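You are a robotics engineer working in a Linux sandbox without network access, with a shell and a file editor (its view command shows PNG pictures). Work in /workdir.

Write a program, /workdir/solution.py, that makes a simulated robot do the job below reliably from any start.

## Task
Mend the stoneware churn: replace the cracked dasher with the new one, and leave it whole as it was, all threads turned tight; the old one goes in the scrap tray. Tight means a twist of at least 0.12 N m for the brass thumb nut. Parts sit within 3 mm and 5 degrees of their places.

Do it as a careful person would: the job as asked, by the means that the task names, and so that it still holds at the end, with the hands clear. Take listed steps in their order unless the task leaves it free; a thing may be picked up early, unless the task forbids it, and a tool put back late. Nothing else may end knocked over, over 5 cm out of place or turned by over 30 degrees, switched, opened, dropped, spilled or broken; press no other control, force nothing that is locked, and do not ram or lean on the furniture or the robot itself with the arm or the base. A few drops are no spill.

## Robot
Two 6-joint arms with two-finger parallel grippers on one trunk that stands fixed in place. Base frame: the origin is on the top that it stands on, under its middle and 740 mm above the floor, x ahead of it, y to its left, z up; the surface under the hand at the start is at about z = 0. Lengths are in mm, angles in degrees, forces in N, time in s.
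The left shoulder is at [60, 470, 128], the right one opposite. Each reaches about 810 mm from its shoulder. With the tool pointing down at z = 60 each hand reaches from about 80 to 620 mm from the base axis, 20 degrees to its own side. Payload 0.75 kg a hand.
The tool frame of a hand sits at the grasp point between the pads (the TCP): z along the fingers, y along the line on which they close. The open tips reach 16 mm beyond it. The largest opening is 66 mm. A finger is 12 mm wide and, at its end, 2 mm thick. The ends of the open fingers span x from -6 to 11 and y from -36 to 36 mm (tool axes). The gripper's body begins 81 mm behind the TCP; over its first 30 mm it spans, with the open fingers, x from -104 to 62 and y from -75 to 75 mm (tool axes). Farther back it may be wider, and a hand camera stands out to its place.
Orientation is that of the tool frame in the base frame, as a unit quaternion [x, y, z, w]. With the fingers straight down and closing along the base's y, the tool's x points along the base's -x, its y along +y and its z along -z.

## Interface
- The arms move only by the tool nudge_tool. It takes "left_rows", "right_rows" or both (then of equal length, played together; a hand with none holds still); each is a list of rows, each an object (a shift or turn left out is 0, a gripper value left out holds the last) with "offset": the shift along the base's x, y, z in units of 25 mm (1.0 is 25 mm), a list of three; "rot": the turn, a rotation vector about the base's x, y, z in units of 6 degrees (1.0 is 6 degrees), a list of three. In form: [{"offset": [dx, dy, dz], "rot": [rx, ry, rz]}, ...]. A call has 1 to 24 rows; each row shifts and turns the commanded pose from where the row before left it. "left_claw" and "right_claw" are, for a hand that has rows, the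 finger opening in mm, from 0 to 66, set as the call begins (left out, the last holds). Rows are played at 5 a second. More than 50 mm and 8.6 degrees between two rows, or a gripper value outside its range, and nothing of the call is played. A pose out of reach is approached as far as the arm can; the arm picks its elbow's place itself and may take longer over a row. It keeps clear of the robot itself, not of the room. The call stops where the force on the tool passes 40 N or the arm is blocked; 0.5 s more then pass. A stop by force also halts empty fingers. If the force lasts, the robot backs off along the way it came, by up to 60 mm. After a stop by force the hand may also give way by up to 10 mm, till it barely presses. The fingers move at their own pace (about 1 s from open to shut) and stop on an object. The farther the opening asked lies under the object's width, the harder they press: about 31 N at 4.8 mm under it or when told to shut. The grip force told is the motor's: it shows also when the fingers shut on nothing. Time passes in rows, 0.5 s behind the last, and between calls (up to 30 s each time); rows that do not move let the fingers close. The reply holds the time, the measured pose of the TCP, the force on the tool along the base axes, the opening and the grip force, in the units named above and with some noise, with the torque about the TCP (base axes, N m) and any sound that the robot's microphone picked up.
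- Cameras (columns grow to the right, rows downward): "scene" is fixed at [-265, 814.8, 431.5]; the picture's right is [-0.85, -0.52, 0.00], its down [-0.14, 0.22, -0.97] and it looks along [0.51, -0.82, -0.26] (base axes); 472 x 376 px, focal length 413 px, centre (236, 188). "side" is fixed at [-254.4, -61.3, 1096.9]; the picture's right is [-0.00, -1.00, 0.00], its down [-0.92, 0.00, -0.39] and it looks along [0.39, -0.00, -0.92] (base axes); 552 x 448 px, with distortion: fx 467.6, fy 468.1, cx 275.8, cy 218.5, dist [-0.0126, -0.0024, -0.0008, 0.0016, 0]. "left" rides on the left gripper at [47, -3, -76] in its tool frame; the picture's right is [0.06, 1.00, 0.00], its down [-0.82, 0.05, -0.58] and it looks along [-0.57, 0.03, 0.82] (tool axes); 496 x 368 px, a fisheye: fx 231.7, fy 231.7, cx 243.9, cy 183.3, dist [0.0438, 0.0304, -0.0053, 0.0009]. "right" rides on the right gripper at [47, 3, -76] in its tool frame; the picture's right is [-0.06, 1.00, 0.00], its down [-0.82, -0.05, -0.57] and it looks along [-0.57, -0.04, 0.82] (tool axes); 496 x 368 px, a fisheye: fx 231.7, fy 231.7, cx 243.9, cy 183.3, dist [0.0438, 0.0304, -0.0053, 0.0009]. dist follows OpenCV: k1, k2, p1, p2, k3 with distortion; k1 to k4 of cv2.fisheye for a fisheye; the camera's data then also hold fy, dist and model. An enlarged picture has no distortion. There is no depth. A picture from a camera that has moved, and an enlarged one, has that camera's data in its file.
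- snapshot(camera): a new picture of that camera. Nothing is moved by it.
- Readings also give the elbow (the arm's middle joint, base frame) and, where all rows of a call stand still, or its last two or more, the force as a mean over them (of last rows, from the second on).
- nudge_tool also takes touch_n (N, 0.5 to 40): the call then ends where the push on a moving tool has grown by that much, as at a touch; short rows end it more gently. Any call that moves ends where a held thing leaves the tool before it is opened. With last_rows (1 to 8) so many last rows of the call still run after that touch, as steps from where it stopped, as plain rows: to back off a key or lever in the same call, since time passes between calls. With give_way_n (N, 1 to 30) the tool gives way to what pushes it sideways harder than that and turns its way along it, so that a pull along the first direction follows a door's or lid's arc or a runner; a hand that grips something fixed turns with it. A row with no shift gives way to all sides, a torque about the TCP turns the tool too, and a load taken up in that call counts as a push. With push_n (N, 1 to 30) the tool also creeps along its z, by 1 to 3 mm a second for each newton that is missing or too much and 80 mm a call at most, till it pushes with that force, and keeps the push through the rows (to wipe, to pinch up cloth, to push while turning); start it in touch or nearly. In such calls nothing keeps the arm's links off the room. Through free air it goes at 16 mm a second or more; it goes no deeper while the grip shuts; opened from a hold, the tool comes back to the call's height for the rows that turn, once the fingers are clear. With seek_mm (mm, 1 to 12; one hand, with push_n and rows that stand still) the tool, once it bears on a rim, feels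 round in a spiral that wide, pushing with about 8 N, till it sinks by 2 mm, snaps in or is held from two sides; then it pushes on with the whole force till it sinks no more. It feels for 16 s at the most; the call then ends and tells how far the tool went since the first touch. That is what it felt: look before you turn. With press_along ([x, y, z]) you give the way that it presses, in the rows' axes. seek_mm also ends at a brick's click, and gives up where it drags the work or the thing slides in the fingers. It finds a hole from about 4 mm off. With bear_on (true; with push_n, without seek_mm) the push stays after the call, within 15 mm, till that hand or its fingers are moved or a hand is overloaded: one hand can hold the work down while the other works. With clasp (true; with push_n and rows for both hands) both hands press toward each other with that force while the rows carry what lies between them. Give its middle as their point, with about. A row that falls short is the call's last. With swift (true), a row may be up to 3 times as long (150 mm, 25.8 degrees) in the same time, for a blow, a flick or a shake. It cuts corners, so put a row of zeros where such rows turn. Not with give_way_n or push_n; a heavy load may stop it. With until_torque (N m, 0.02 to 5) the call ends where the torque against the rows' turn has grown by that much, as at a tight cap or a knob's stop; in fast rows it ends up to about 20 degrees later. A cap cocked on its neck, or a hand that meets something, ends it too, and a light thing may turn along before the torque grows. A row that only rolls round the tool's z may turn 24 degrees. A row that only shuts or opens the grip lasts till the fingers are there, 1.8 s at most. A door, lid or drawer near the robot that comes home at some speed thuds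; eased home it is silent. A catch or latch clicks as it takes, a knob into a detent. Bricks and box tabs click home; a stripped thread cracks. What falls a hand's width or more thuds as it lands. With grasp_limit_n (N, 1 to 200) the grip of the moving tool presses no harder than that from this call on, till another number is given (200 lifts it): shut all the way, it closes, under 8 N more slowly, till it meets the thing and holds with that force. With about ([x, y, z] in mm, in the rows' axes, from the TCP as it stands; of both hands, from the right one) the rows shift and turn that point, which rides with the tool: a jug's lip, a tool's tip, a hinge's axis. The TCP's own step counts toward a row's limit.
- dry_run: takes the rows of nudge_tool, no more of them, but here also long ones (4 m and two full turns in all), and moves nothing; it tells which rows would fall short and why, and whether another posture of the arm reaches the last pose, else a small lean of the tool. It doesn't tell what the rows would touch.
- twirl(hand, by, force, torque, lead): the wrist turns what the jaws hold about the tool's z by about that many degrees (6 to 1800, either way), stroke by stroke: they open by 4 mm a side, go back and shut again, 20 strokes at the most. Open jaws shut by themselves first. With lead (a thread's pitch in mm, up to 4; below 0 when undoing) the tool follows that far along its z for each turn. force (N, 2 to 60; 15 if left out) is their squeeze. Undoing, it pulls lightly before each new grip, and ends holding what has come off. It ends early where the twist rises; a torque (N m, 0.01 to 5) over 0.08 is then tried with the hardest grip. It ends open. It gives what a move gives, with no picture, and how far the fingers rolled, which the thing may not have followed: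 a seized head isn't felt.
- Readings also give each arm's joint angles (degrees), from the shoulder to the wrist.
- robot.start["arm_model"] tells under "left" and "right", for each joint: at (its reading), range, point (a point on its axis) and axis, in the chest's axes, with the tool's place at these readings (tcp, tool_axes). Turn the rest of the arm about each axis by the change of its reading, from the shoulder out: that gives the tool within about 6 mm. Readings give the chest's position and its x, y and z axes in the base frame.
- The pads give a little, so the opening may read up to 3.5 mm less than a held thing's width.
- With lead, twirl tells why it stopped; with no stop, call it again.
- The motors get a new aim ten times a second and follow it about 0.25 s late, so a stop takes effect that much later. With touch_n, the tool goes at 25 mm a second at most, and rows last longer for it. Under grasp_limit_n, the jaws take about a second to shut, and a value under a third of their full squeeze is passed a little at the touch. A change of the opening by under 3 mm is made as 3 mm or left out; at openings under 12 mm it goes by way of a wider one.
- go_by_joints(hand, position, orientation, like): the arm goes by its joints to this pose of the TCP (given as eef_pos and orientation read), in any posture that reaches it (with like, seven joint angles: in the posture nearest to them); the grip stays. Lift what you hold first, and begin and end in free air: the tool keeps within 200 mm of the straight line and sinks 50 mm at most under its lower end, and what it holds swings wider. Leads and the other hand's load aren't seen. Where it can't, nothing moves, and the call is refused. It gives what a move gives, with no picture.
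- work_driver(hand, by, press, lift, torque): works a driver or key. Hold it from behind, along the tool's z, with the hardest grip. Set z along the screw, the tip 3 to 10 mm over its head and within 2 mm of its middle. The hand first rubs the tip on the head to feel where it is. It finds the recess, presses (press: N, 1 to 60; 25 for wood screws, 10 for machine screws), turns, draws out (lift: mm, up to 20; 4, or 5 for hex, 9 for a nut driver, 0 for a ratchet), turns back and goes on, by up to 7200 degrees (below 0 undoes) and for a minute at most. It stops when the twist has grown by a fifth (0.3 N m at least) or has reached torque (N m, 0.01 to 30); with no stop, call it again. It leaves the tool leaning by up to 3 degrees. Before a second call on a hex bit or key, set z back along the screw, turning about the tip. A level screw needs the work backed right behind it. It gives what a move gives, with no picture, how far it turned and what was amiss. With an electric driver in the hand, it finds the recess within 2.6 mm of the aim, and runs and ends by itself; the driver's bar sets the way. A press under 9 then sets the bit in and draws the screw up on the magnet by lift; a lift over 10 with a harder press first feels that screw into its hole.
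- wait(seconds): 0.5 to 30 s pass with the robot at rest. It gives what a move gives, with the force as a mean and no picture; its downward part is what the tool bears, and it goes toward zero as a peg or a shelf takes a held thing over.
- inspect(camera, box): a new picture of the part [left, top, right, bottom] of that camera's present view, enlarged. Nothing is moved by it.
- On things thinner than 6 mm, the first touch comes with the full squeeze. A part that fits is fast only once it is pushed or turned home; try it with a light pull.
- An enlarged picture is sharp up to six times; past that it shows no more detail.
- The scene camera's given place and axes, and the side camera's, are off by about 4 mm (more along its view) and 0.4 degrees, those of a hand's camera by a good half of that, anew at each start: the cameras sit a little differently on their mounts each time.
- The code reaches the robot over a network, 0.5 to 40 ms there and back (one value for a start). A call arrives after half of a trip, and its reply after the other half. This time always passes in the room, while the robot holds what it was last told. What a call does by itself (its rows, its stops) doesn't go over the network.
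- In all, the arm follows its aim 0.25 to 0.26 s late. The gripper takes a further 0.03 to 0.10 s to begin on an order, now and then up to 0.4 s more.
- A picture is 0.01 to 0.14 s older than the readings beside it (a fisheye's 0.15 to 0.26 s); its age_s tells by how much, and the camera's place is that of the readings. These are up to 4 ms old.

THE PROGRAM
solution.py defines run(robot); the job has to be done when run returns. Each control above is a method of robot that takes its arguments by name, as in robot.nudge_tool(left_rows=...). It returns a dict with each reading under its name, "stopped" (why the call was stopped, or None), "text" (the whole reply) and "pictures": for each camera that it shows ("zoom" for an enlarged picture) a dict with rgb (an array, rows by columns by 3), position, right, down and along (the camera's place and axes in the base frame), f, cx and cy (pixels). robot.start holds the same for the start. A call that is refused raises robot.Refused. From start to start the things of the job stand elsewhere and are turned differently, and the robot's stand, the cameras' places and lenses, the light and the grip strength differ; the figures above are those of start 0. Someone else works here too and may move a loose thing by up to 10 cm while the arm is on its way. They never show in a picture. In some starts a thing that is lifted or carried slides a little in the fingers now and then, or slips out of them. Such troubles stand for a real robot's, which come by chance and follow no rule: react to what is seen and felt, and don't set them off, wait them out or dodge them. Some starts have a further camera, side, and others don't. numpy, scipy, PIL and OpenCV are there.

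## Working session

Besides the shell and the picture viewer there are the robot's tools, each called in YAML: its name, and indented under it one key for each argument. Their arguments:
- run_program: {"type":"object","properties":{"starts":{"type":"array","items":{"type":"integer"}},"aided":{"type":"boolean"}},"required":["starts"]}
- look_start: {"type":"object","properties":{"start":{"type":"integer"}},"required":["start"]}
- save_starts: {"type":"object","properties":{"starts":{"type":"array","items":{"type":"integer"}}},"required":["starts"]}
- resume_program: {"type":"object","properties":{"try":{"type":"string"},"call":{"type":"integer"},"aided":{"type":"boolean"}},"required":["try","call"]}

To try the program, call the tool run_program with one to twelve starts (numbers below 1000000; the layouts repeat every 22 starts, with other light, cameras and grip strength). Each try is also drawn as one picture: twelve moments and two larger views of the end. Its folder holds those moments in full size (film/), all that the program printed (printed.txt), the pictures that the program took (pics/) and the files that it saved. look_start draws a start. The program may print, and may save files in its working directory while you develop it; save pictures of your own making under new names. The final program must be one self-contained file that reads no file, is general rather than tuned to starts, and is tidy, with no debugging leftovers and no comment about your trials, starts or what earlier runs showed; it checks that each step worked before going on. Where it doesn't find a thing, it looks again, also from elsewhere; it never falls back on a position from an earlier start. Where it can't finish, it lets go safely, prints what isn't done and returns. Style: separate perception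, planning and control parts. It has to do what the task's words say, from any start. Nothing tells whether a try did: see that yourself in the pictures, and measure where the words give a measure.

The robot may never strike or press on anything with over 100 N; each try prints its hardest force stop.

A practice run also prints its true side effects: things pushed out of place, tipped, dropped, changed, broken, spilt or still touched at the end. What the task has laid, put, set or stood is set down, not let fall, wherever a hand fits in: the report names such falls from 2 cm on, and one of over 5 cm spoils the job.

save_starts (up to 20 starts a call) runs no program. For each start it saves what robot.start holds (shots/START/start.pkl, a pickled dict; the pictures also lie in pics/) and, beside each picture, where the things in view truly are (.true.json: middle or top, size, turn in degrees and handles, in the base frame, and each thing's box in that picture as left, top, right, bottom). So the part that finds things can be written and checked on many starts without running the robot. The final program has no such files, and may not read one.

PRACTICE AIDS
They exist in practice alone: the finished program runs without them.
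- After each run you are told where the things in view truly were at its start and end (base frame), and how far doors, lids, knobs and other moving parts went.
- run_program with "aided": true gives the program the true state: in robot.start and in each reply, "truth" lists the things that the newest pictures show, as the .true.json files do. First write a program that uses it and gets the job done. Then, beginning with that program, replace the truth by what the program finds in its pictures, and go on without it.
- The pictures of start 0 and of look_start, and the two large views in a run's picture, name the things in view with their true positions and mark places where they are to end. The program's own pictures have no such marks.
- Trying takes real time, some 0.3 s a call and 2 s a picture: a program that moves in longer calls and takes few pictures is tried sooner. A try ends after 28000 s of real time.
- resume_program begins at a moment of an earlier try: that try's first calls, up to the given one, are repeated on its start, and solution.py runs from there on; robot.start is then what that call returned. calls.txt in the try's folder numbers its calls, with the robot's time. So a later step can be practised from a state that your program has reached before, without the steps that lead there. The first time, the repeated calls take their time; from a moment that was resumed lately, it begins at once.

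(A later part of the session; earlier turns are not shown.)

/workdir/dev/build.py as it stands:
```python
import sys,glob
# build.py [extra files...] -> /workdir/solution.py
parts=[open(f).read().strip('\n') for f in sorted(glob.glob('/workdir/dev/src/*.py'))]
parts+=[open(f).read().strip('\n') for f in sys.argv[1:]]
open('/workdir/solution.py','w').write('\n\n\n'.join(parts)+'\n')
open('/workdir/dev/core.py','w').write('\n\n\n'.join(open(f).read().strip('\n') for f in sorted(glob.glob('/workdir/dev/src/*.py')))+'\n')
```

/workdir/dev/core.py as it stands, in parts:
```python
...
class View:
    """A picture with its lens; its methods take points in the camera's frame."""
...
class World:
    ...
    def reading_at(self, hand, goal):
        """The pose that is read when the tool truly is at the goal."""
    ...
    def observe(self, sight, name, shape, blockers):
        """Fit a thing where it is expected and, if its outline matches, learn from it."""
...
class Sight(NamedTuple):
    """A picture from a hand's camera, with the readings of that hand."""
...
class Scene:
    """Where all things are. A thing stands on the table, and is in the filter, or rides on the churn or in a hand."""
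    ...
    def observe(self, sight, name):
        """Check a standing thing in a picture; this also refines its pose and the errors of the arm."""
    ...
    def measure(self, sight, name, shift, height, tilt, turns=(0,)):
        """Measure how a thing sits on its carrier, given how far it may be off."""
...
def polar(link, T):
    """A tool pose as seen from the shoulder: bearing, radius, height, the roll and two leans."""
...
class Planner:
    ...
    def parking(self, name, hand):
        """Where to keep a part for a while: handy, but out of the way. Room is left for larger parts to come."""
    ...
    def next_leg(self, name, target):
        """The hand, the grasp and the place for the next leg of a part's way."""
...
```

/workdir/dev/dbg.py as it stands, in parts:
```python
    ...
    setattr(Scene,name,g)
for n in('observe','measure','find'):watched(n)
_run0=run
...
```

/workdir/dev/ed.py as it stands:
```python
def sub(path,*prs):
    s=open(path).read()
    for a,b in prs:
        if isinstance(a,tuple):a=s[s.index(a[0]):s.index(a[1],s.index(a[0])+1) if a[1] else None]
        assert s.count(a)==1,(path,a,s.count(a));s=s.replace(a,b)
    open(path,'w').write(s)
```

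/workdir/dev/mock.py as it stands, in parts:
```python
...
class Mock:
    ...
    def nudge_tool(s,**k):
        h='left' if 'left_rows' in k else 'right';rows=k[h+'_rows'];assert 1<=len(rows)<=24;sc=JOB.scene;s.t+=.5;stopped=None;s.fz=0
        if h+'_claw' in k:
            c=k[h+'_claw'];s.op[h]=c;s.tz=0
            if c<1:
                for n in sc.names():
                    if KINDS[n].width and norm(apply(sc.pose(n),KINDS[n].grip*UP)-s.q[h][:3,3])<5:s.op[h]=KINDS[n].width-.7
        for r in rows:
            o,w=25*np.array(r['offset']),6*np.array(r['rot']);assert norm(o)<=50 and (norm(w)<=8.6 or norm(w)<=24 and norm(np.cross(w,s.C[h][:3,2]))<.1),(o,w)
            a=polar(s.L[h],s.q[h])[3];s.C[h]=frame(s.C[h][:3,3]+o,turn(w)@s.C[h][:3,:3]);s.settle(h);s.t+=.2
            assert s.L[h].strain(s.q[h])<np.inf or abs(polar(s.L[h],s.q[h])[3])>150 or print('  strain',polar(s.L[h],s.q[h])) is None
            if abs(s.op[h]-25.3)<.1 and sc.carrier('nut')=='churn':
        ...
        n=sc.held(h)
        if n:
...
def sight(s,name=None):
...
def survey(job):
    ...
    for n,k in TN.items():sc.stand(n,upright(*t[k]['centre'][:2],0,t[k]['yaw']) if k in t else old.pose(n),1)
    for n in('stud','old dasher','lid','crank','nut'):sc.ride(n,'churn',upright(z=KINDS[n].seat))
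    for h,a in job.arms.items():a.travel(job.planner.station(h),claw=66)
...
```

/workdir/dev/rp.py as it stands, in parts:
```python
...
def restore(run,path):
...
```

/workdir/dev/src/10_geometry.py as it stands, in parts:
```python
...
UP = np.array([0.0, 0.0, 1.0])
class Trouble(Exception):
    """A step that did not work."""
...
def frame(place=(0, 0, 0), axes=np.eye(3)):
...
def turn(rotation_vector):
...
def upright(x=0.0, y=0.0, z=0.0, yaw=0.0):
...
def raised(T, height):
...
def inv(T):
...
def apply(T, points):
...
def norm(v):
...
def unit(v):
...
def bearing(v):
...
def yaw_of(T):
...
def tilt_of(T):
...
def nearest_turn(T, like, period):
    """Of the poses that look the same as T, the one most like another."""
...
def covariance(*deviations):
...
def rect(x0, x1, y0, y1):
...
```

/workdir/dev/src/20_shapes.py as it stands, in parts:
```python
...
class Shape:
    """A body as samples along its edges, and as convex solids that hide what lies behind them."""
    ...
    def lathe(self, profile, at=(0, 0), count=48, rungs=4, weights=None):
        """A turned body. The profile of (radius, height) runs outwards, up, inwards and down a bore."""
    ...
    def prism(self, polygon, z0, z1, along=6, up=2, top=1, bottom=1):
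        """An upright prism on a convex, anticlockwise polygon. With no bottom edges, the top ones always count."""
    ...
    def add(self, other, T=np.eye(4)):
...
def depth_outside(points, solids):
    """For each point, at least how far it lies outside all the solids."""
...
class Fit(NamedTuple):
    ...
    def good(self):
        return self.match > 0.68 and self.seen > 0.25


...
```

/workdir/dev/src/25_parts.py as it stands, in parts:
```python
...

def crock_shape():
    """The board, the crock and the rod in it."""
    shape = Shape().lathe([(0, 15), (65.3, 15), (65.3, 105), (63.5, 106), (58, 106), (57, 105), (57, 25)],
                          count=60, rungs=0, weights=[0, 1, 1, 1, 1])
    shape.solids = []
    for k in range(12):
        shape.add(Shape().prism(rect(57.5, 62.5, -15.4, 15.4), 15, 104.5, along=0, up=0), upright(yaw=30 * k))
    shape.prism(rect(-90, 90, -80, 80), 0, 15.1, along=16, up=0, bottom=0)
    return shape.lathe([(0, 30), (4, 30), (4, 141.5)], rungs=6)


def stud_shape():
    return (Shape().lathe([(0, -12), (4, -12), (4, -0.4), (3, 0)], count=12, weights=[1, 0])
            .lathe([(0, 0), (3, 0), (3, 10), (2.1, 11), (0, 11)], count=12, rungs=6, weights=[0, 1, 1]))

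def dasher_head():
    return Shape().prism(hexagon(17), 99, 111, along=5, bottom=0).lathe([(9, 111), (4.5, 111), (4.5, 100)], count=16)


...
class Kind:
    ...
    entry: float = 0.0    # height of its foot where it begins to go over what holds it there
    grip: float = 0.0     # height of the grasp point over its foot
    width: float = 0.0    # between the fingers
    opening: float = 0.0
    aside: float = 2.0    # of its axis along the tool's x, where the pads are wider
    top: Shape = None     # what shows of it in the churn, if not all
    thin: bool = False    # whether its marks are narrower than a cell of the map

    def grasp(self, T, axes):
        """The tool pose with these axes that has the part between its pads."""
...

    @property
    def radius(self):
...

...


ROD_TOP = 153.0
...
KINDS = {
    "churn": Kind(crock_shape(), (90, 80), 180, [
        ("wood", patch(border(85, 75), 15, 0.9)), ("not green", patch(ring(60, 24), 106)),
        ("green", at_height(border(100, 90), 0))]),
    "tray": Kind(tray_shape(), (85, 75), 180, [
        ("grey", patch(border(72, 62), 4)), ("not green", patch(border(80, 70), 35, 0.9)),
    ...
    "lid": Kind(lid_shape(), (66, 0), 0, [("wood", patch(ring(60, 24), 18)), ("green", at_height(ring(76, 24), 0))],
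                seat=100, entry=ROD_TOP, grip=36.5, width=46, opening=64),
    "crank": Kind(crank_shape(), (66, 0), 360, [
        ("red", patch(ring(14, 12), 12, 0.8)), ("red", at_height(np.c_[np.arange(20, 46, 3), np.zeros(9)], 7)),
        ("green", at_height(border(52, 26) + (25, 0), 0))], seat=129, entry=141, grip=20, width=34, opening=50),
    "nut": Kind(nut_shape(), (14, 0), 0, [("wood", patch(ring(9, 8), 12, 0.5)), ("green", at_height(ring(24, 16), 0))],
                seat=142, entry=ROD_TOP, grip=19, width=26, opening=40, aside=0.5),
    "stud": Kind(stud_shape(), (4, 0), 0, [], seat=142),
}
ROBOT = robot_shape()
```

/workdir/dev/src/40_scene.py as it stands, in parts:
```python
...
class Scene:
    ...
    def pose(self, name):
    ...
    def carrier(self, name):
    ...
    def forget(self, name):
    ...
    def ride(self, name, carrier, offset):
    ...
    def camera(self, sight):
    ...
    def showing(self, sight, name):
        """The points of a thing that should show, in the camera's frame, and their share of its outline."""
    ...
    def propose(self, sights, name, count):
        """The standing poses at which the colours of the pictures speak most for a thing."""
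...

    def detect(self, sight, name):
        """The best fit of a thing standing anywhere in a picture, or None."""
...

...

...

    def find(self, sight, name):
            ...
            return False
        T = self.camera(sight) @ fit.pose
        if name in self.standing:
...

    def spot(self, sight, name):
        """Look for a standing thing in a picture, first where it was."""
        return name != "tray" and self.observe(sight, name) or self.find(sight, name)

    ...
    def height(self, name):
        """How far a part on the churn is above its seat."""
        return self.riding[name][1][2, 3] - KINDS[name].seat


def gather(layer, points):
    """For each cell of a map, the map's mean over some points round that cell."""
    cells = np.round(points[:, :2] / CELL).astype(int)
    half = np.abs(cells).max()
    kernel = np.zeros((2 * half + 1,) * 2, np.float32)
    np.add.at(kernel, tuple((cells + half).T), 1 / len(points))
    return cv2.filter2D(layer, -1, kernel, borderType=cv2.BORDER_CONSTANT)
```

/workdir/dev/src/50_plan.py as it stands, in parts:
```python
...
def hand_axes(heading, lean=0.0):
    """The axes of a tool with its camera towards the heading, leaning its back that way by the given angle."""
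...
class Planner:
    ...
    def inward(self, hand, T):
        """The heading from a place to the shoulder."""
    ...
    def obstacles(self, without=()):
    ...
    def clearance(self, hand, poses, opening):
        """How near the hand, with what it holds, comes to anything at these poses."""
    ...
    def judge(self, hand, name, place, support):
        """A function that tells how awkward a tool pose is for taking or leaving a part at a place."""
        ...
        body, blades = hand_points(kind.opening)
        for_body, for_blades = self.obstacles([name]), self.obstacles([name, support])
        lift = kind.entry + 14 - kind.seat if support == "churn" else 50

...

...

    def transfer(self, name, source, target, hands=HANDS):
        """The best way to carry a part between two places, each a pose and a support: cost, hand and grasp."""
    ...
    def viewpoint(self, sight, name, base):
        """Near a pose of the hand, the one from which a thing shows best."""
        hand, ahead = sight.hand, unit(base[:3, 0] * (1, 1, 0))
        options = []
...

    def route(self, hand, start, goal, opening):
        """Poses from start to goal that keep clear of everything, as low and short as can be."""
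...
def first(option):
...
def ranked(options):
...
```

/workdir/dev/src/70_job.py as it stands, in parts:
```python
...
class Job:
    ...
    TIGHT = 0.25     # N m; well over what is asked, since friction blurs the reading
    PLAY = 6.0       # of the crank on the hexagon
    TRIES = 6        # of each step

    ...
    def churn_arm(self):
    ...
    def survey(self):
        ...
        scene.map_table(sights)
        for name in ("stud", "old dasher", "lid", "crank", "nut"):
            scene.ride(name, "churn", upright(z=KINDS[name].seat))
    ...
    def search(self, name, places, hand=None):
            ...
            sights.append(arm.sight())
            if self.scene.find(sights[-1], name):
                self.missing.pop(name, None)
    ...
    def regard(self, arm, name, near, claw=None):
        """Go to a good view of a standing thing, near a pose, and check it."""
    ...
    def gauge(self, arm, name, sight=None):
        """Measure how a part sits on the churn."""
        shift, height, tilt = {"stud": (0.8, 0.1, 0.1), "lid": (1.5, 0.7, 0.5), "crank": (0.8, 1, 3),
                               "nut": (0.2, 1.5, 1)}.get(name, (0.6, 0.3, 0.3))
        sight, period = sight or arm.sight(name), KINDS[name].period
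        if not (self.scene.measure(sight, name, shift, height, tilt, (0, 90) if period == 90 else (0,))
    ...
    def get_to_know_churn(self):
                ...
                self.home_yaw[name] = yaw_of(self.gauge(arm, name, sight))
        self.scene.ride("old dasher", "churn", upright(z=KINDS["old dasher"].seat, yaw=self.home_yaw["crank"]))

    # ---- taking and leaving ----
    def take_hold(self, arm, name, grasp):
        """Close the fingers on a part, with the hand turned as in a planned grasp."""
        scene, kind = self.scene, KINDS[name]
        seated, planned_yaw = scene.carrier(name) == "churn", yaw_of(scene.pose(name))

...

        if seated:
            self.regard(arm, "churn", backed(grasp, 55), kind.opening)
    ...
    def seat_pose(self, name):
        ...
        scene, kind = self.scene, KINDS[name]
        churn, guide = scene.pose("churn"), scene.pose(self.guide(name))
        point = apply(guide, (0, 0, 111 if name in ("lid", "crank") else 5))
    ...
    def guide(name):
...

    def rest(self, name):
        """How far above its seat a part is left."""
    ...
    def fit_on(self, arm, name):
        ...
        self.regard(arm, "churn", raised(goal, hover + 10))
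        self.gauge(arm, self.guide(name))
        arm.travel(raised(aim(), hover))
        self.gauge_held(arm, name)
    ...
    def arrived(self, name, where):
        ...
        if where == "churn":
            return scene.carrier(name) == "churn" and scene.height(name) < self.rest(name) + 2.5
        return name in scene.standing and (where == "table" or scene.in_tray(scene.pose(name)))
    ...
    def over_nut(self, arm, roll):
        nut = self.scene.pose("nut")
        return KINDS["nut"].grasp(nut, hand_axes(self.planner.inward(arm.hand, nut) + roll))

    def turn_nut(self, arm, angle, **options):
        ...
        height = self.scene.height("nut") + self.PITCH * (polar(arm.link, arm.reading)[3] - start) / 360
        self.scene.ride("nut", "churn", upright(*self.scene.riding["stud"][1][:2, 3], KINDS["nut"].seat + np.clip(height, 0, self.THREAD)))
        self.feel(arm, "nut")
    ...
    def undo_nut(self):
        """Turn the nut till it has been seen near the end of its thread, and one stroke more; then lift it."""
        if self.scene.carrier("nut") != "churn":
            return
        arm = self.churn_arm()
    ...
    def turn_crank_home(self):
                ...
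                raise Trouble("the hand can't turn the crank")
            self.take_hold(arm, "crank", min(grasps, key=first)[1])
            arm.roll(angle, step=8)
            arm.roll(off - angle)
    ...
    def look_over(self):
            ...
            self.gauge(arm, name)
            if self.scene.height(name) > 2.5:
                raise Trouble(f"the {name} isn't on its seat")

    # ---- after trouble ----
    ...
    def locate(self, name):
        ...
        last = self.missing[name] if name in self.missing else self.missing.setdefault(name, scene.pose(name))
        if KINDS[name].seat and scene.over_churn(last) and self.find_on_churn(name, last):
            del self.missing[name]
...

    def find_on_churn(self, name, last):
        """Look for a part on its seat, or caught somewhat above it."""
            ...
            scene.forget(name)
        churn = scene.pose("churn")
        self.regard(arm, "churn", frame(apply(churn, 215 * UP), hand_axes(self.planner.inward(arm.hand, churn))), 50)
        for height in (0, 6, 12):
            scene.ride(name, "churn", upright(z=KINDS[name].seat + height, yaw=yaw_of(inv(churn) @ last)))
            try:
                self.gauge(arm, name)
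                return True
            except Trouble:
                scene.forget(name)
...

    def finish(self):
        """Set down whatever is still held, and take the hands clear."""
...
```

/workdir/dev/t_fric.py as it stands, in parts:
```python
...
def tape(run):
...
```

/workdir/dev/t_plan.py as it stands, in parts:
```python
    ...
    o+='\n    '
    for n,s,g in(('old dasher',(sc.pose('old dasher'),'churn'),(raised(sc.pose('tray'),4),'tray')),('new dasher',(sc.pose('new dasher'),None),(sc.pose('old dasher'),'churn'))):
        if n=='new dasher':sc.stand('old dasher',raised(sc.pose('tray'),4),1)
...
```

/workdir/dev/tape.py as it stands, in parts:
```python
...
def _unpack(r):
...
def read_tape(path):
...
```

View /workdir/view/a.png

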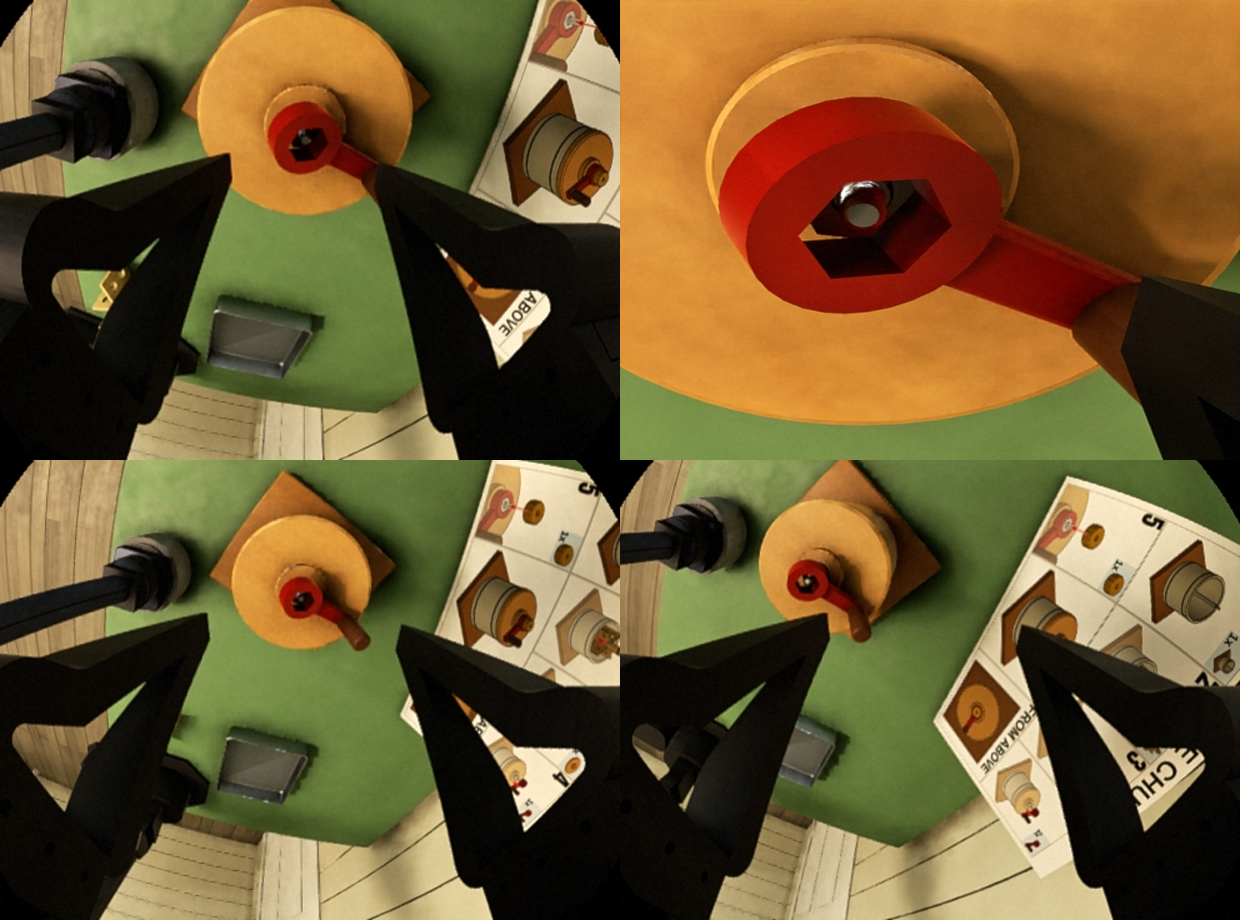

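```bash
cd /workdir/dev; python - <<'E'
from ed import sub
sub('src/25_parts.py',
(('def crock_shape','def dasher_head'),'''def crock_shape():
    """The board, the crock, and the rod in it with its stud. The board counts most, since it alone shows the turn."""
    shape = Shape().lathe([(0, 15), (65.3, 15), (65.3, 105), (63.5, 106), (58, 106), (57, 105), (57, 25)],
                          count=60, rungs=0, weights=[0, 1, 1, 1, 1])
    shape.solids = []
    for k in range(12):
        shape.add(Shape().prism(rect(57.5, 62.5, -15.4, 15.4), 15, 104.5, along=0, up=0), upright(yaw=30 * k))
    shape.prism(rect(-90, 90, -80, 80), 0, 15.1, along=24, up=0, top=2, bottom=0)
    shape.lathe([(0, 30), (4, 30), (4, 141.6), (3, 142)], count=12, rungs=8, weights=[0, 1])
    return shape.lathe([(0, 142), (3, 142), (3, 152), (2.1, 153), (0, 153)], count=12, rungs=6, weights=[0, 1, 1])


'''),
('''    grip: float = 0.0     # height of the grasp point over its foot
''','''    grip: float = 0.0     # height over its foot at which the pads hold it
    depth: float = 0.0    # how far that place lies beyond the TCP
'''),
('''    aside: float = 2.0    # of its axis along the tool's x, where the pads are wider
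''',''),
(('    def grasp(self','    @property'),'''    def grasp(self, T, axes, aside=2.0):
        """The tool pose with these axes that has the part between its pads, a little aside, where they are wider."""
        return frame(apply(T, self.grip * UP), axes) @ frame((-aside, 0, -self.depth))

'''),
('grip=36.5,','grip=24, depth=12.5,'),('''], seat=129, entry=141, grip=20,''','''],
        seat=129, entry=141, grip=7, depth=13,'''),('grip=19, width=26, opening=40, aside=0.5','grip=7, depth=12, width=26, opening=40'),
('''    "stud": Kind(stud_shape(), (4, 0), 0, [], seat=142),
''',''))
sub('src/40_scene.py',
(('    def detect(self','        T = self.camera(sight) @ fit.pose'),'''    def best_fit(self, sight, name, guesses, doubt):
        """The best of the fits that start from some poses; None if too little shows."""
        shape, blockers, to_camera = self.shape(name), self.blockers(sight, name), inv(self.camera(sight))
        fits = [sight.view.fit(shape, to_camera @ T, doubt, blockers) for T in guesses]
        fits = sorted((fit for fit in fits if fit.seen > 0.35), key=lambda fit: -fit.match)[:6]
        fits = [sight.view.fit(shape, fit.pose, doubt / 4, blockers) for fit in fits]
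        return max((fit for fit in fits if fit.seen > 0.45), key=lambda fit: fit.match, default=None)

    def detect(self, sight, name):
        """The fit of a thing standing anywhere in a picture, or None. Its place is found first, then its turn."""
        period, places, fit = KINDS[name].period, self.propose([sight], name, 3), None
        doubt = covariance(6, 6, 5, 1.7, 1.7, 6 if period else 0.01)
        for step in ({90: 15, 180: 45}.get(period, 360), 15):
            yaws = range(0, {0: 1, 90: 90}.get(period, 360), step)
            fit = self.best_fit(sight, name, [T @ upright(yaw=yaw) for T in places for yaw in yaws], doubt)
            if fit is None:
                return None
            places = [self.camera(sight) @ fit.pose]
        return fit if fit.sure else None

    def find_on_churn(self, sight, name):
        """Search a picture for a part on its seat, or caught above it and askew, and note how it sits."""
        kind, churn = KINDS[name], self.pose("churn")
        heights = [kind.seat] if kind.top else np.arange(kind.seat, ROD_TOP, 6)
        guesses = [churn @ upright(z=z, yaw=yaw) @ frame(axes=turn((0, tilt, 0)))
                   for z in heights for tilt in (0, 13, 26) if tilt == 0 or z > kind.seat
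                   for yaw in range(0, 360, 20 if kind.period else 60 if tilt else 360)]
        self.ride(name, "churn", upright(z=kind.seat))
        fit = self.best_fit(sight, name, guesses, covariance(2.5, 2.5, 3, 5, 5, 7 if kind.period else 0.01))
        if fit is None or not fit.sure:
            self.forget(name)
            return False
        self.ride(name, "churn", inv(churn) @ self.camera(sight) @ fit.pose)
        return True

    def find(self, sight, name):
        """Search a picture for a thing, wherever it stands, and note its pose."""
        fit = self.detect(sight, name)
        if fit is None:
            return False
'''),
('''        return name != "tray" and self.observe''','''        return name in self.standing and name != "tray" and self.observe'''),
('''        return self.riding[name][1][2, 3] - KINDS[name].seat

''','''        return self.riding[name][1][2, 3] - KINDS[name].seat

    def seated(self, name, above=0.0):
        """Whether a part is on the rod, and no higher than this above its seat."""
        if self.carrier(name) != "churn":
            return False
        offset = self.riding[name][1]
        return self.height(name) < above + 2.5 and norm(offset[:2, 3]) < 3 and tilt_of(offset) < 10

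'''))
sub('src/20_shapes.py',('''        return self.match > 0.68 and self.seen > 0.25
''','''        """Enough to confirm a thing where it is expected."""
        return self.match > 0.66 and self.seen > 0.25

    @property
    def sure(self):
        """Enough to tell a thing that was searched for."""
        return self.match > 0.71
'''))
sub('src/50_plan.py',
(('        for_body, for_blades =','    def transfer'),'''        things, others = self.obstacles([name]), self.obstacles([name, support])
        lift = max(kind.entry + 14 - place[2, 3], 0) if support == "churn" else 50

        def room(points, solids):
            return depth_outside(points, solids).min()

        def cost(T):
            strain = max(link.strain(T), link.strain(raised(T, lift)))
            if strain == np.inf:
                return strain
            back, tips = apply(T, body), apply(T, blades)
            free = min(room(back, things), room(tips, others), back[:, 2].min())
            close = min(room(tips, things), tips[:, 2].min())
            return strain + 10 / free + (close < 0.5) if free > 6 and close > -2.5 else np.inf
        return cost

    def grasps(self, hand, name, place, support, lean):
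        """The workable grasps of a part at a place, leaning so far from its axis, each with its cost, the best first."""
        tilt, towards = tilt_of(place), bearing(place[:3, 2])
        if tilt > 10:
            options = [(0.3, hand_axes(towards, tilt - lean)), (0, hand_axes(towards + 180, lean - tilt))]
        elif name == "crank":
            options = [(extra, hand_axes(yaw_of(place) + turned, lean)) for extra, turned in ((0, 180), (0.6, 160), (0.6, 200), (1.2, 0))]
        else:
            options = [(0, hand_axes(self.inward(hand, place) + turned, lean)) for turned in range(-120, 121, 20)]
        cost = self.judge(hand, name, place, support)
        poses = [(extra, KINDS[name].grasp(place, axes)) for extra, axes in options]
        return ranked((cost(T) + extra + lean / 15, T) for extra, T in poses)

    def placings(self, hand, name, offset, place, support):
        """The workable tool poses that bring a held part to a place, each with its cost, the best first.

        On the churn, a part that is put on as it was saves turning the crank afterwards.
        """
        extras = dict.fromkeys(range(0, 360, 15), 0)
        if support == "churn":
            extras = {"lid": {0: 0}, "crank": {0: 0, 180: 0.8},
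                      "new dasher": {yaw: 0.7 * bool(yaw % 180) for yaw in extras}}.get(name, extras)
        cost = self.judge(hand, name, place, support)
        poses = [(extra, place @ upright(yaw=yaw) @ inv(offset)) for yaw, extra in extras.items()]
        return ranked((cost(T) + extra, T) for extra, T in poses)

'''),
(('        hand, ahead = sight.hand','    def route'),'''        hand, options = sight.hand, []
        for roll, back, side, up in product((0, -45, 45, -90, 90), (0, 50, 110), (0, -170, 170), (0, 40)):
            T = base @ upright(yaw=roll)
            ahead = unit(T[:3, 0] * (1, 1, 0))
            shift = back * ahead + side * np.cross(UP, ahead) + up * UP
            options.append((norm(shift) / 700 + abs(roll) / 600, frame(shift) @ T))
        best = (0, base)
        for cost, T in ranked(options):
            if cost - 0.75 >= best[0]:
                break
            if self.links[hand].strain(T) < np.inf and self.clearance(hand, [T], sight.opening) > self.ROOM - 2:
                seen = self.scene.showing(sight._replace(reading=self.scene.world.reading_at(hand, T)), name)[1]
                best = min(best, (cost - min(seen, 0.75) + 0.3 * (seen < 0.45), T), key=first)
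        return best[1]

'''))
sub('src/70_job.py',
('("stud", "old dasher", "lid", "crank", "nut")','("old dasher", "lid", "crank", "nut")'),
('if self.scene.find(sights[-1], name):','if (self.scene.find if hand else self.scene.spot)(sights[-1], name):'),
(('        shift, height, tilt = {"stud"','        sight, period = sight or'),'''        shift, height, tilt = {"lid": (1.5, 0.7, 0.5), "crank": (0.8, 1, 3), "nut": (0.2, 1.5, 1)}.get(name, (0.6, 0.3, 0.3))
'''),
('''        self.scene.ride("old dasher", "churn", upright(z=KINDS["old dasher"].seat, yaw=self.home_yaw["crank"]))
''','''        self.home_yaw["new dasher"] = self.home_yaw["crank"]
        self.scene.ride("old dasher", "churn", upright(z=KINDS["old dasher"].seat, yaw=self.home_yaw["crank"]))
'''),
(('        seated, planned_yaw =','        if seated:'),'''        seated, planned = scene.carrier(name) == "churn", scene.pose(name)

        def goal():
            T = scene.pose(name)
            turned = upright(yaw=yaw_of(T) - yaw_of(planned) if name == "crank" else 0)
            return frame(apply(T, kind.grip * UP)) @ turned @ frame(-apply(planned, kind.grip * UP)) @ grasp

'''),
(('        churn, guide = scene.pose','    def rest'),'''        churn = scene.pose("churn")
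        place = churn @ upright(z=kind.seat, yaw=self.home_yaw.get(name, 0))
        if name in self.OVER_DASHER:
            dasher = nearest_turn(scene.pose("new dasher"), place, 180)
            place = upright(*apply(dasher, 111 * UP)[:2], place[2, 3], yaw_of(dasher if name == "crank" else place))
        return upright(*place[:3, 3], yaw_of(place))

'''),
('''    TRIES = 6 ''','''    OVER_DASHER = ("lid", "crank")
    TRIES = 6 '''),
('''        self.gauge(arm, self.guide(name))
''','''        if name in self.OVER_DASHER:
            self.gauge(arm, "new dasher")
'''),
('scene.carrier(name) == "churn" and scene.height(name) < self.rest(name) + 2.5','scene.seated(name, self.rest(name))'),
('hand_axes(self.planner.inward(arm.hand, nut) + roll))','hand_axes(self.planner.inward(arm.hand, nut) + roll), self.ASIDE)'),
('''    PLAY = 6.0 ''','''    ASIDE = 0.3      # of the wrist's axis from what it turns
    PLAY = 6.0 '''),
('upright(*self.scene.riding["stud"][1][:2, 3], KINDS["nut"].seat + np.clip(height, 0, self.THREAD))','upright(z=KINDS["nut"].seat + np.clip(height, 0, self.THREAD))'),
('''        if self.scene.carrier("nut") != "churn":
''','''        if not self.scene.seated("nut", self.THREAD):
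'''),
('''            self.take_hold(arm, "crank", min(grasps, key=first)[1])
''','''            self.take_hold(arm, "crank", KINDS["crank"].grasp(crank, min(grasps, key=first)[1][:3, :3], self.ASIDE))
'''),
('''            if self.scene.height(name) > 2.5:
                raise Trouble(f"the {name} isn't on its seat")
''','''            if not self.scene.seated(name):
                raise Trouble(f"the {name} isn't on its seat")
'''),
('self.find_on_churn(name, last):','self.find_on_churn(name):'),
(('    def find_on_churn','    def finish'),'''    def find_on_churn(self, name):
        """Look at the churn from above, with the hand turned three ways, for a part that may have fallen on it."""
        scene, arm = self.scene, self.churn_arm()
        scene.forget(name)
        for roll in (0, 70, -70):
            churn = scene.pose("churn")
            above = frame(apply(churn, 215 * UP), hand_axes(self.planner.inward(arm.hand, churn) + roll))
            if scene.find_on_churn(self.regard(arm, "churn", above, 66), name):
                self.gauge(arm, name)
                return True
        return False

'''))
sub('mock.py',("('stud','old dasher'","('old dasher'"),("-s.q[h][:3,3])<5","-apply(s.q[h],KINDS[n].depth*UP))<5"))
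sub('t_tray2.py',("('stud','old dasher'","('old dasher'"))
sub('dbg.py',("('observe','measure','find'):watched","('observe','measure','find','find_on_churn'):watched"))
E
python build.py dbg.py tape.py; export OMP_NUM_THREADS=1 OPENBLAS_NUM_THREADS=1; (python mock.py 4 0 2 15 1 3 8 9 10 18 20 21 2>&1 | grep -v 'strain\|mended' > /tmp/b.txt) & python t_tray2.py churn > /tmp/a.txt; wait; cat /tmp/a.txt /tmp/b.txt
```

```text
0 prop [22, 18, 12] |73 d394 y-8 |88 d16 y1 |90 d17 y1 |88 d32 y-1
1 prop [16, 13, 13] |82 d47 y-0 |88 d28 y0 |94 d36 y1 |79 d28 y0 |86 d25 y-0
2 prop [32, 35, 21] |88 d29 y-1 |95 d38 y-1 |83 d31 y0 |87 d23 y-5
3 prop [16, 11, 6] |93 d14 y-2 |98 d8 y-2 |81 d19 y-0 |91 d7 y1
4 prop [7, 27, 7] |83 d4 y5 |89 d20 y1
5 prop [8, 12, 7] |95 d34 y3 |83 d13 y-3 |86 d16 y2 |93 d18 y3 |87 d9 y2 |87 d13 y1
6 prop [12, 8, 21] |84 d22 y-3 |83 d20 y-2 |88 d11 y2
7 prop [32, 32, 22] |71 d39 y2 |85 d26 y2 |87 d29 y2 |89 d30 y2 |93 d26 y-2 |83 d35 y-2
8 prop [5, 10, 17] |91 d11 y1 |95 d11 y1 |93 d9 y0 |84 d11 y0
9 prop [10, 10, 25] |100 d51 y5 |93 d16 y5 |94 d29 y5 |86 d10 y-2
10 prop [12, 9, 16] |76 d16 y1 |91 d14 y1 |97 d14 y1 |94 d13 y1 |95 d20 y3
11 prop [11, 11, 4] |79 d17 y-1 |86 d12 y-2 |90 d18 y-2 |88 d10 y-1
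12 prop [10, 14, 8] |89 d14 y-1 |95 d7 y1 |92 d11 y1 |80 d9 y1
15 prop [17, 12, 30] |98 d34 y-3 |89 d10 y2 |78 d10 y0 |89 d17 y3
16 prop [11, 22, 9] |91 d16 y0 |82 d10 y1 |78 d32 y0
17 prop [24, 29, 17] |78 d38 y-0 |85 d34 y3 |82 d32 y2
18 prop [15, 15, 15] |98 d7 y-2 |93 d24 y0 |84 d27 y-0 |78 d25 y-0
19 prop [12, 12, 4] |90 d18 y-2 |95 d14 y-2 |86 d20 y-1 |87 d21 y-1
20 prop [22, 28, 30] |87 d22 y1 |98 d30 y1 |89 d21 y0 |91 d13 y-4
21 prop [4, 5, 8] |94 d14 y-1 |99 d12 y-1 |98 d17 y-1 |94 d8 y-4
2 prop [26, 30, 6] |83 d28 y-1 |91 d40 y-6 |92 d22 y-4 |88 d28 y-1 |89 d13 y-5 |93 d11 y-5 |73 d33 y-4 |83 d24 y0 |87 d23 y1 |82 d24 y1 |82 d24 y0
4 prop [11, 6, 4] |83 d2 y4 |84 d22 y2 |85 d24 y2 |84 d7 y5 |93 d13 y2 |87 d19 y2 |82 d19 y2 |85 d18 y2 |88 d18 y2
4 sim 407s calls 289 pics 76 cpu 8s nut:r r476/-149/0 crank:r r478/-13/0 lid:r r478/0/0 old:r r478/0/0 new:r r222/0/0 lid:r r324/0/0 crank:r r292/44/0 nut:r r451/-39/0 nut:r r476/149/0
0 sim 428s calls 309 pics 81 cpu 9s nut:l r244/-149/0 crank:l r246/-22/0 lid:l r246/0/0 old:l r246/0/0 old:r r542/-19/0 new:l r492/0/0 lid:l r308/0/0 crank:l r315/-14/0 nut:l r314/-39/0 nut:l r244/149/0
2 sim 415s calls 299 pics 76 cpu 13s nut:l r423/-149/0 crank:l r424/53/0 lid:l r425/0/0 old:r r551/0/20 new:r r204/0/20 lid:l r258/0/0 crank:l r302/14/0 nut:l r302/0/0 nut:l r423/149/0
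15 sim 428s calls 311 pics 81 cpu 9s nut:r r384/-149/0 crank:r r385/33/0 lid:r r386/0/0 old:r r386/0/10 old:l r440/19/0 new:r r554/0/10 lid:r r246/-19/0 crank:r r268/14/0 nut:r r242/0/0 nut:r r384/149/0
1 sim 409s calls 291 pics 76 cpu 15s nut:l r401/-149/0 crank:l r403/-28/0 lid:l r403/0/0 old:r r591/0/30 new:l r607/-19/20 lid:l r307/0/0 crank:l r304/0/0 nut:l r234/59/0 nut:l r401/149/0
3 sim 412s calls 295 pics 76 cpu 11s nut:l r448/-149/0 crank:l r450/-60/0 lid:l r451/0/0 old:r r543/0/20 new:r r212/0/20 lid:l r286/19/0 crank:l r262/-44/0 nut:l r283/59/0 nut:l r448/149/0
8 sim 437s calls 316 pics 81 cpu 13s nut:l r426/-149/0 crank:l r428/7/0 lid:l r428/0/0 old:r r561/0/20 new:r r225/0/0 new:l r543/19/0 lid:l r307/0/0 crank:l r304/0/0 nut:l r254/-59/0 nut:l r426/149/0
9 sim 408s calls 285 pics 76 cpu 9s nut:l r487/-149/0 crank:l r489/-29/0 lid:l r489/0/0 old:r r504/0/10 new:r r331/0/20 lid:l r302/0/0 crank:l r312/0/0 nut:l r303/-59/0 nut:l r487/149/0
10 sim 439s calls 316 pics 81 cpu 11s nut:l r413/-149/0 crank:l r414/-80/0 lid:l r415/0/0 old:r r577/0/30 new:r r289/0/0 new:l r543/19/0 lid:l r280/0/0 crank:l r308/0/0 nut:l r253/-79/0 nut:l r413/149/0
18 sim 414s calls 290 pics 76 cpu 7s nut:r r429/-149/0 crank:r r430/45/0 lid:r r431/0/0 old:l r541/0/20 new:l r244/0/20 lid:r r265/0/0 crank:r r230/-14/0 nut:r r371/-99/0 nut:r r429/149/0
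20 sim 421s calls 291 pics 76 cpu 10s nut:l r399/-149/0 crank:l r401/-32/0 lid:l r401/0/0 old:r r571/0/30 new:l r574/0/10 lid:l r306/0/0 crank:l r312/0/0 nut:l r299/99/0 nut:l r399/149/0
21 sim 406s calls 292 pics 76 cpu 12s nut:l r415/-149/0 crank:l r417/1/0 lid:l r417/0/0 old:r r567/0/30 new:r r289/0/30 lid:l r302/0/0 crank:l r271/-14/0 nut:l r248/-59/0 nut:l r415/149/0
```

```bash
cd /workdir/dev; cat > st.py <<'E'
# state(run, n): the scene after call n of a run (replayed with its own code, cached), loaded into the present core; sight(run, n)
import os,subprocess,pickle,rp
from data import *
from ba2 import draw
def state(run,n):
    p=f'/tmp/state_{run}_{n}.pkl'
    if not os.path.exists(p):
        subprocess.run(['python','/workdir/dev/rp.py',run,str(n)],stdout=subprocess.DEVNULL);os.rename('/tmp/state.pkl',p)
    sc,pl=rp.restore(run,p);sc.riding.pop('stud',None);return sc,pl
_T={}
def sight(run,n,sc=None):
    t=_T.get(run) or _T.setdefault(run,read_tape(f'/workdir/runs/{run}/tape.pkl'));h=t[n][1]['camera']
    r=next(t[k][2] for k in range(n,-1,-1) if h+'_eef_pos' in t[k][2])
    s=Sight(h,frame(r[h+'_eef_pos'],Rotation.from_quat(r[h+'_orientation']).as_matrix()),r[h+'_opening'],View(list(_unpack(t[n][2])['pictures'].values())[0]))
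    if sc:sc.readings[h]=s.reading
    return s
def fm(x):return '<%s|%.0f t%.1f>'%(x[:3,3],yaw_of(x),min(tilt_of(x),180-tilt_of(x)))
E
cat > t1.py <<'E'
from st import *
import time
run='020_start2';sc,pl=state(run,113);sc.forget('crank')
_b=Scene.best_fit
def b(*a):
    f=_b(*a);print('   best',f and (round(f.match,2),round(f.seen,2)));return f
Scene.best_fit=b
for n in (113,118):
    s=sight(run,n,sc);print(sc.observe(s,'churn'));t0=time.time();print(sc.find_on_churn(s,'crank'),time.time()-t0,fm(sc.riding['crank'][1]))
    g=pl.grasps('left','crank',sc.pose('crank'),'churn',0);print([(round(c,2),polar(pl.links['left'],T)) for c,T in g])
    w=pl.next_leg('crank',(pl.parking('crank','left'),None));print(w[0],polar(pl.links[w[0]],w[1]))
    keep=sc.riding['nut'] if 'nut' in sc.riding else sc.pose('nut');print('nut',sc.find_on_churn(s,'nut'));sc.forget('nut');sc.forget('crank')
run='020_start4';sc,pl=state(run,283)
for n,names in((282,('crank','nut','lid')),):
    s=sight(run,n,sc)
    for name in names:t0=time.time();print(name,sc.find_on_churn(s,name),time.time()-t0,name in sc.riding and fm(sc.riding[name][1]))
sc,pl=state(run,234)
for n,names in((233,('crank','nut','lid','new dasher')),(113,('nut',))):
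    s=sight(run,n,sc)
    for name in names:t0=time.time();print(name,sc.find_on_churn(s,name),time.time()-t0,name in sc.riding and fm(sc.riding[name][1]))
E
export OMP_NUM_THREADS=1 OPENBLAS_NUM_THREADS=1; python t1.py 2>&1 | tail -40
```

```text
Traceback (most recent call last):
  File "/workdir/dev/t1.py", line 9, in <module>
    s=sight(run,n,sc);print(sc.observe(s,'churn'));t0=time.time();print(sc.find_on_churn(s,'crank'),time.time()-t0,fm(sc.riding['crank'][1]))
  File "/workdir/dev/st.py", line 14, in sight
    s=Sight(h,frame(r[h+'_eef_pos'],Rotation.from_quat(r[h+'_orientation']).as_matrix()),r[h+'_opening'],View(list(_unpack(t[n][2])['pictures'].values())[0]))
                                                                                                                   ^^^^^^^
NameError: name '_unpack' is not defined
```

```bash
cd /workdir/dev; sed -i 's/^from ba2 import draw/from ba2 import draw\nfrom tape_lib import _unpack/' st.py; export OMP_NUM_THREADS=1 OPENBLAS_NUM_THREADS=1; python t1.py 2>&1 | tail -40
```

```text
True
   best (np.float64(0.98), np.float64(0.78))
True 4.4712138175964355 <[ -2.56  -0.59 144.84]|4 t24.6>
[(np.float64(0.53), array([-72.8 , 424.99, 162.14,  56.86, -24.69,   0.  ])), (np.float64(1.28), array([ -73.21,  423.01,  163.81, -122.73,   24.69,    0.  ]))]
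left [-72.8  424.99 162.14  56.86 -24.69   0.  ]
   best (np.float64(0.81), np.float64(0.54))
nut True
True
   best (np.float64(0.94), np.float64(0.99))
True 3.5350632667541504 <[ -0.99  -1.89 138.89]|4 t22.6>
[(np.float64(0.53), array([-72.79, 426.32, 156.53,  58.54, -22.67,   0.  ])), (np.float64(1.25), array([ -73.21,  424.4 ,  158.07, -121.03,   22.67,    0.  ]))]
left [-72.79 426.32 156.53  58.54 -22.67   0.  ]
   best (np.float64(0.73), np.float64(0.8))
nut True
   best (np.float64(0.67), np.float64(0.69))
crank False 3.62298321723938 False
   best (np.float64(0.62), np.float64(1.0))
nut False 0.24369382858276367 False
   best (np.float64(0.96), np.float64(0.9))
lid True 2.4602649211883545 <[  0.51   0.39 100.06]|0 t0.2>
   best (np.float64(0.57), np.float64(0.5))
crank False 4.907159328460693 False
   best (np.float64(0.48), np.float64(1.0))
nut False 0.4191300868988037 False
   best (np.float64(0.41), np.float64(0.72))
lid False 3.2901058197021484 False
   best (np.float64(0.88), np.float64(0.88))
new dasher True 0.4420297145843506 <[ 0.21 -0.03 30.03]|-165 t0.3>
Traceback (most recent call last):
  File "/workdir/dev/t1.py", line 19, in <module>
    s=sight(run,n,sc)
  File "/workdir/dev/st.py", line 13, in sight
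    t=_T.get(run) or _T.setdefault(run,read_tape(f'/workdir/runs/{run}/tape.pkl'));h=t[n][1]['camera']
                                                                                     ~~~~~~~^^^^^^^^^^
KeyError: 'camera'
```

```bash
cd /workdir/dev; python ../tools/l.py 020_start4 90 130 'observe churn' | cut -c1-40;  python ../tools/l.py 020_start2 90 100 'observe churn' | cut -c1-40; cat > t1.py <<'E'
from st import *
import time
_b=Scene.best_fit
def b(*a):
    f=_b(*a);print('   best',f and (round(f.match,2),round(f.seen,2)));return f
Scene.best_fit=b
for run,ns in (('020_start4',(327,329,332,343)),('020_start2',(96,))):
  for n in ns:
    try:
        sc,pl=state(run,n+1);s=sight(run,n,sc);print(n,sc.find_on_churn(s,'nut'),'nut' in sc.riding and fm(sc.riding['nut'][1]))
    except KeyError as e:print(n,e)
E
export OMP_NUM_THREADS=1 OPENBLAS_NUM_THREADS=1; python t1.py 2>&1 | tail -40
```

```text
96 # observe churn m 0.90 s 0.89 <[183.1
120 # observe churn m 0.97 s 0.88 <[182.
95 # observe churn m 0.70 s 0.86 <[178.7
   best (np.float64(0.67), np.float64(1.0))
327 False False
   best (np.float64(0.64), np.float64(0.98))
329 False False
   best (np.float64(0.67), np.float64(1.0))
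332 False False
   best (np.float64(0.63), np.float64(1.0))
343 False False
   best (np.float64(0.5), np.float64(1.0))
96 False False
```

```bash
cd /workdir/dev; python - <<'E'
from ed import sub
sub('src/70_job.py',
('''        scene.forget(name)
        for roll in (0, 70, -70):
''','''        for roll in (0, 70, -70):
            scene.forget(name)
'''),
('''            if scene.find_on_churn(self.regard(arm, "churn", above, 66), name):
                self.gauge(arm, name)
                return True
        return False
''','''            sight = self.regard(arm, "churn", above, 66)
            if scene.find_on_churn(sight, name) and scene.measure(arm.sight(name), name, 1, 2, 2):
                return True
        scene.forget(name)
        return False
'''))
E
python build.py dbg.py tape.py
```

```text
(no output)
```

run_program:
  starts: [5,15]
  aided: true

```text
start 5: the program ran to its end; ended at 595 s after 460 calls; force stops 0; side effects: none; picture: runs/021_start5/film.png
truly, at the start (base frame, mm): stoneware churn middle [258.0, 7.0, 77.0], turned -112.0 degrees; new dasher middle [59.0, -173.0, 56.0], turned 128.0 degrees; wooden churn lid middle [258.0, 7.0, 114.0], turned -112.0 degrees; red churn crank middle [249.0, -18.0, 149.0], turned -112.0 degrees; brass thumb nut middle [258.0, 7.0, 148.0], turned -112.0 degrees; crock scrap top [274.0, -250.0, 4.0], turned -108.0 degrees; leaflet middle [497.0, 127.0, 133.0], turned -90.0 degrees; scrap tray middle [274.0, -250.0, 18.0], turned -108.0 degrees
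truly, at the end (base frame, mm): stoneware churn middle [252.0, 14.0, 77.0], turned -113.0 degrees; new dasher middle [253.0, 14.0, 86.0], turned 127.0 degrees; wooden churn lid middle [252.0, 15.0, 114.0], turned -114.0 degrees; red churn crank middle [243.0, -10.0, 149.0], turned -114.0 degrees; brass thumb nut middle [252.0, 14.0, 148.0], turned -97.0 degrees; cracked dasher middle [277.0, -253.0, 60.0], turned -138.0 degrees; crock scrap top [274.0, -250.0, 4.0], turned -108.0 degrees; scrap tray middle [274.0, -250.0, 18.0], turned -108.0 degrees; leaflet middle [497.0, 127.0, 133.0], turned -90.0 degrees
Setback: the fingers don't hold the new dasher.
The churn is mended.

start 15: the program ran to its end; ended at 316 s after 222 calls; force stops 1, the hardest at 47 N; side effects: none; picture: runs/021_start15/film.png
truly, at the start (base frame, mm): stoneware churn middle [197.0, -111.0, 77.0], turned 103.0 degrees; new dasher middle [114.0, 80.0, 56.0], turned 82.0 degrees; wooden churn lid middle [197.0, -111.0, 114.0], turned 103.0 degrees; red churn crank middle [191.0, -85.0, 149.0], turned 103.0 degrees; brass thumb nut middle [197.0, -111.0, 148.0], turned 103.0 degrees; crock scrap top [68.0, 248.0, 4.0], turned 83.0 degrees; scrap tray middle [68.0, 248.0, 18.0], turned 83.0 degrees
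truly, at the end (base frame, mm): stoneware churn middle [197.0, -111.0, 77.0], turned 103.0 degrees; new dasher middle [114.0, 80.0, 56.0], turned 82.0 degrees; wooden churn lid middle [253.0, -335.0, 14.0], turned 53.0 degrees; red churn crank middle [-6.0, -168.0, 21.0], turned 103.0 degrees; brass thumb nut middle [116.0, -295.0, 6.0], turned -179.0 degrees; cracked dasher middle [238.0, 69.0, 56.0], turned 91.0 degrees; crock scrap top [68.0, 248.0, 4.0], turned 83.0 degrees
Setback: the hand was stopped.
Setback: the old dasher doesn't show in the hand.
Setback: the old dasher doesn't show in the hand.
Setback: the old dasher doesn't show in the hand.
Setback: the old dasher doesn't show in the hand.
Setback: the old dasher doesn't show in the hand.
Setback: the old dasher doesn't show in the hand.
Not done: bring the old dasher to the tray; bring the new dasher to the churn; bring the lid to the churn; put the crank back as it was; put the nut on and tighten it; look the churn over.
```

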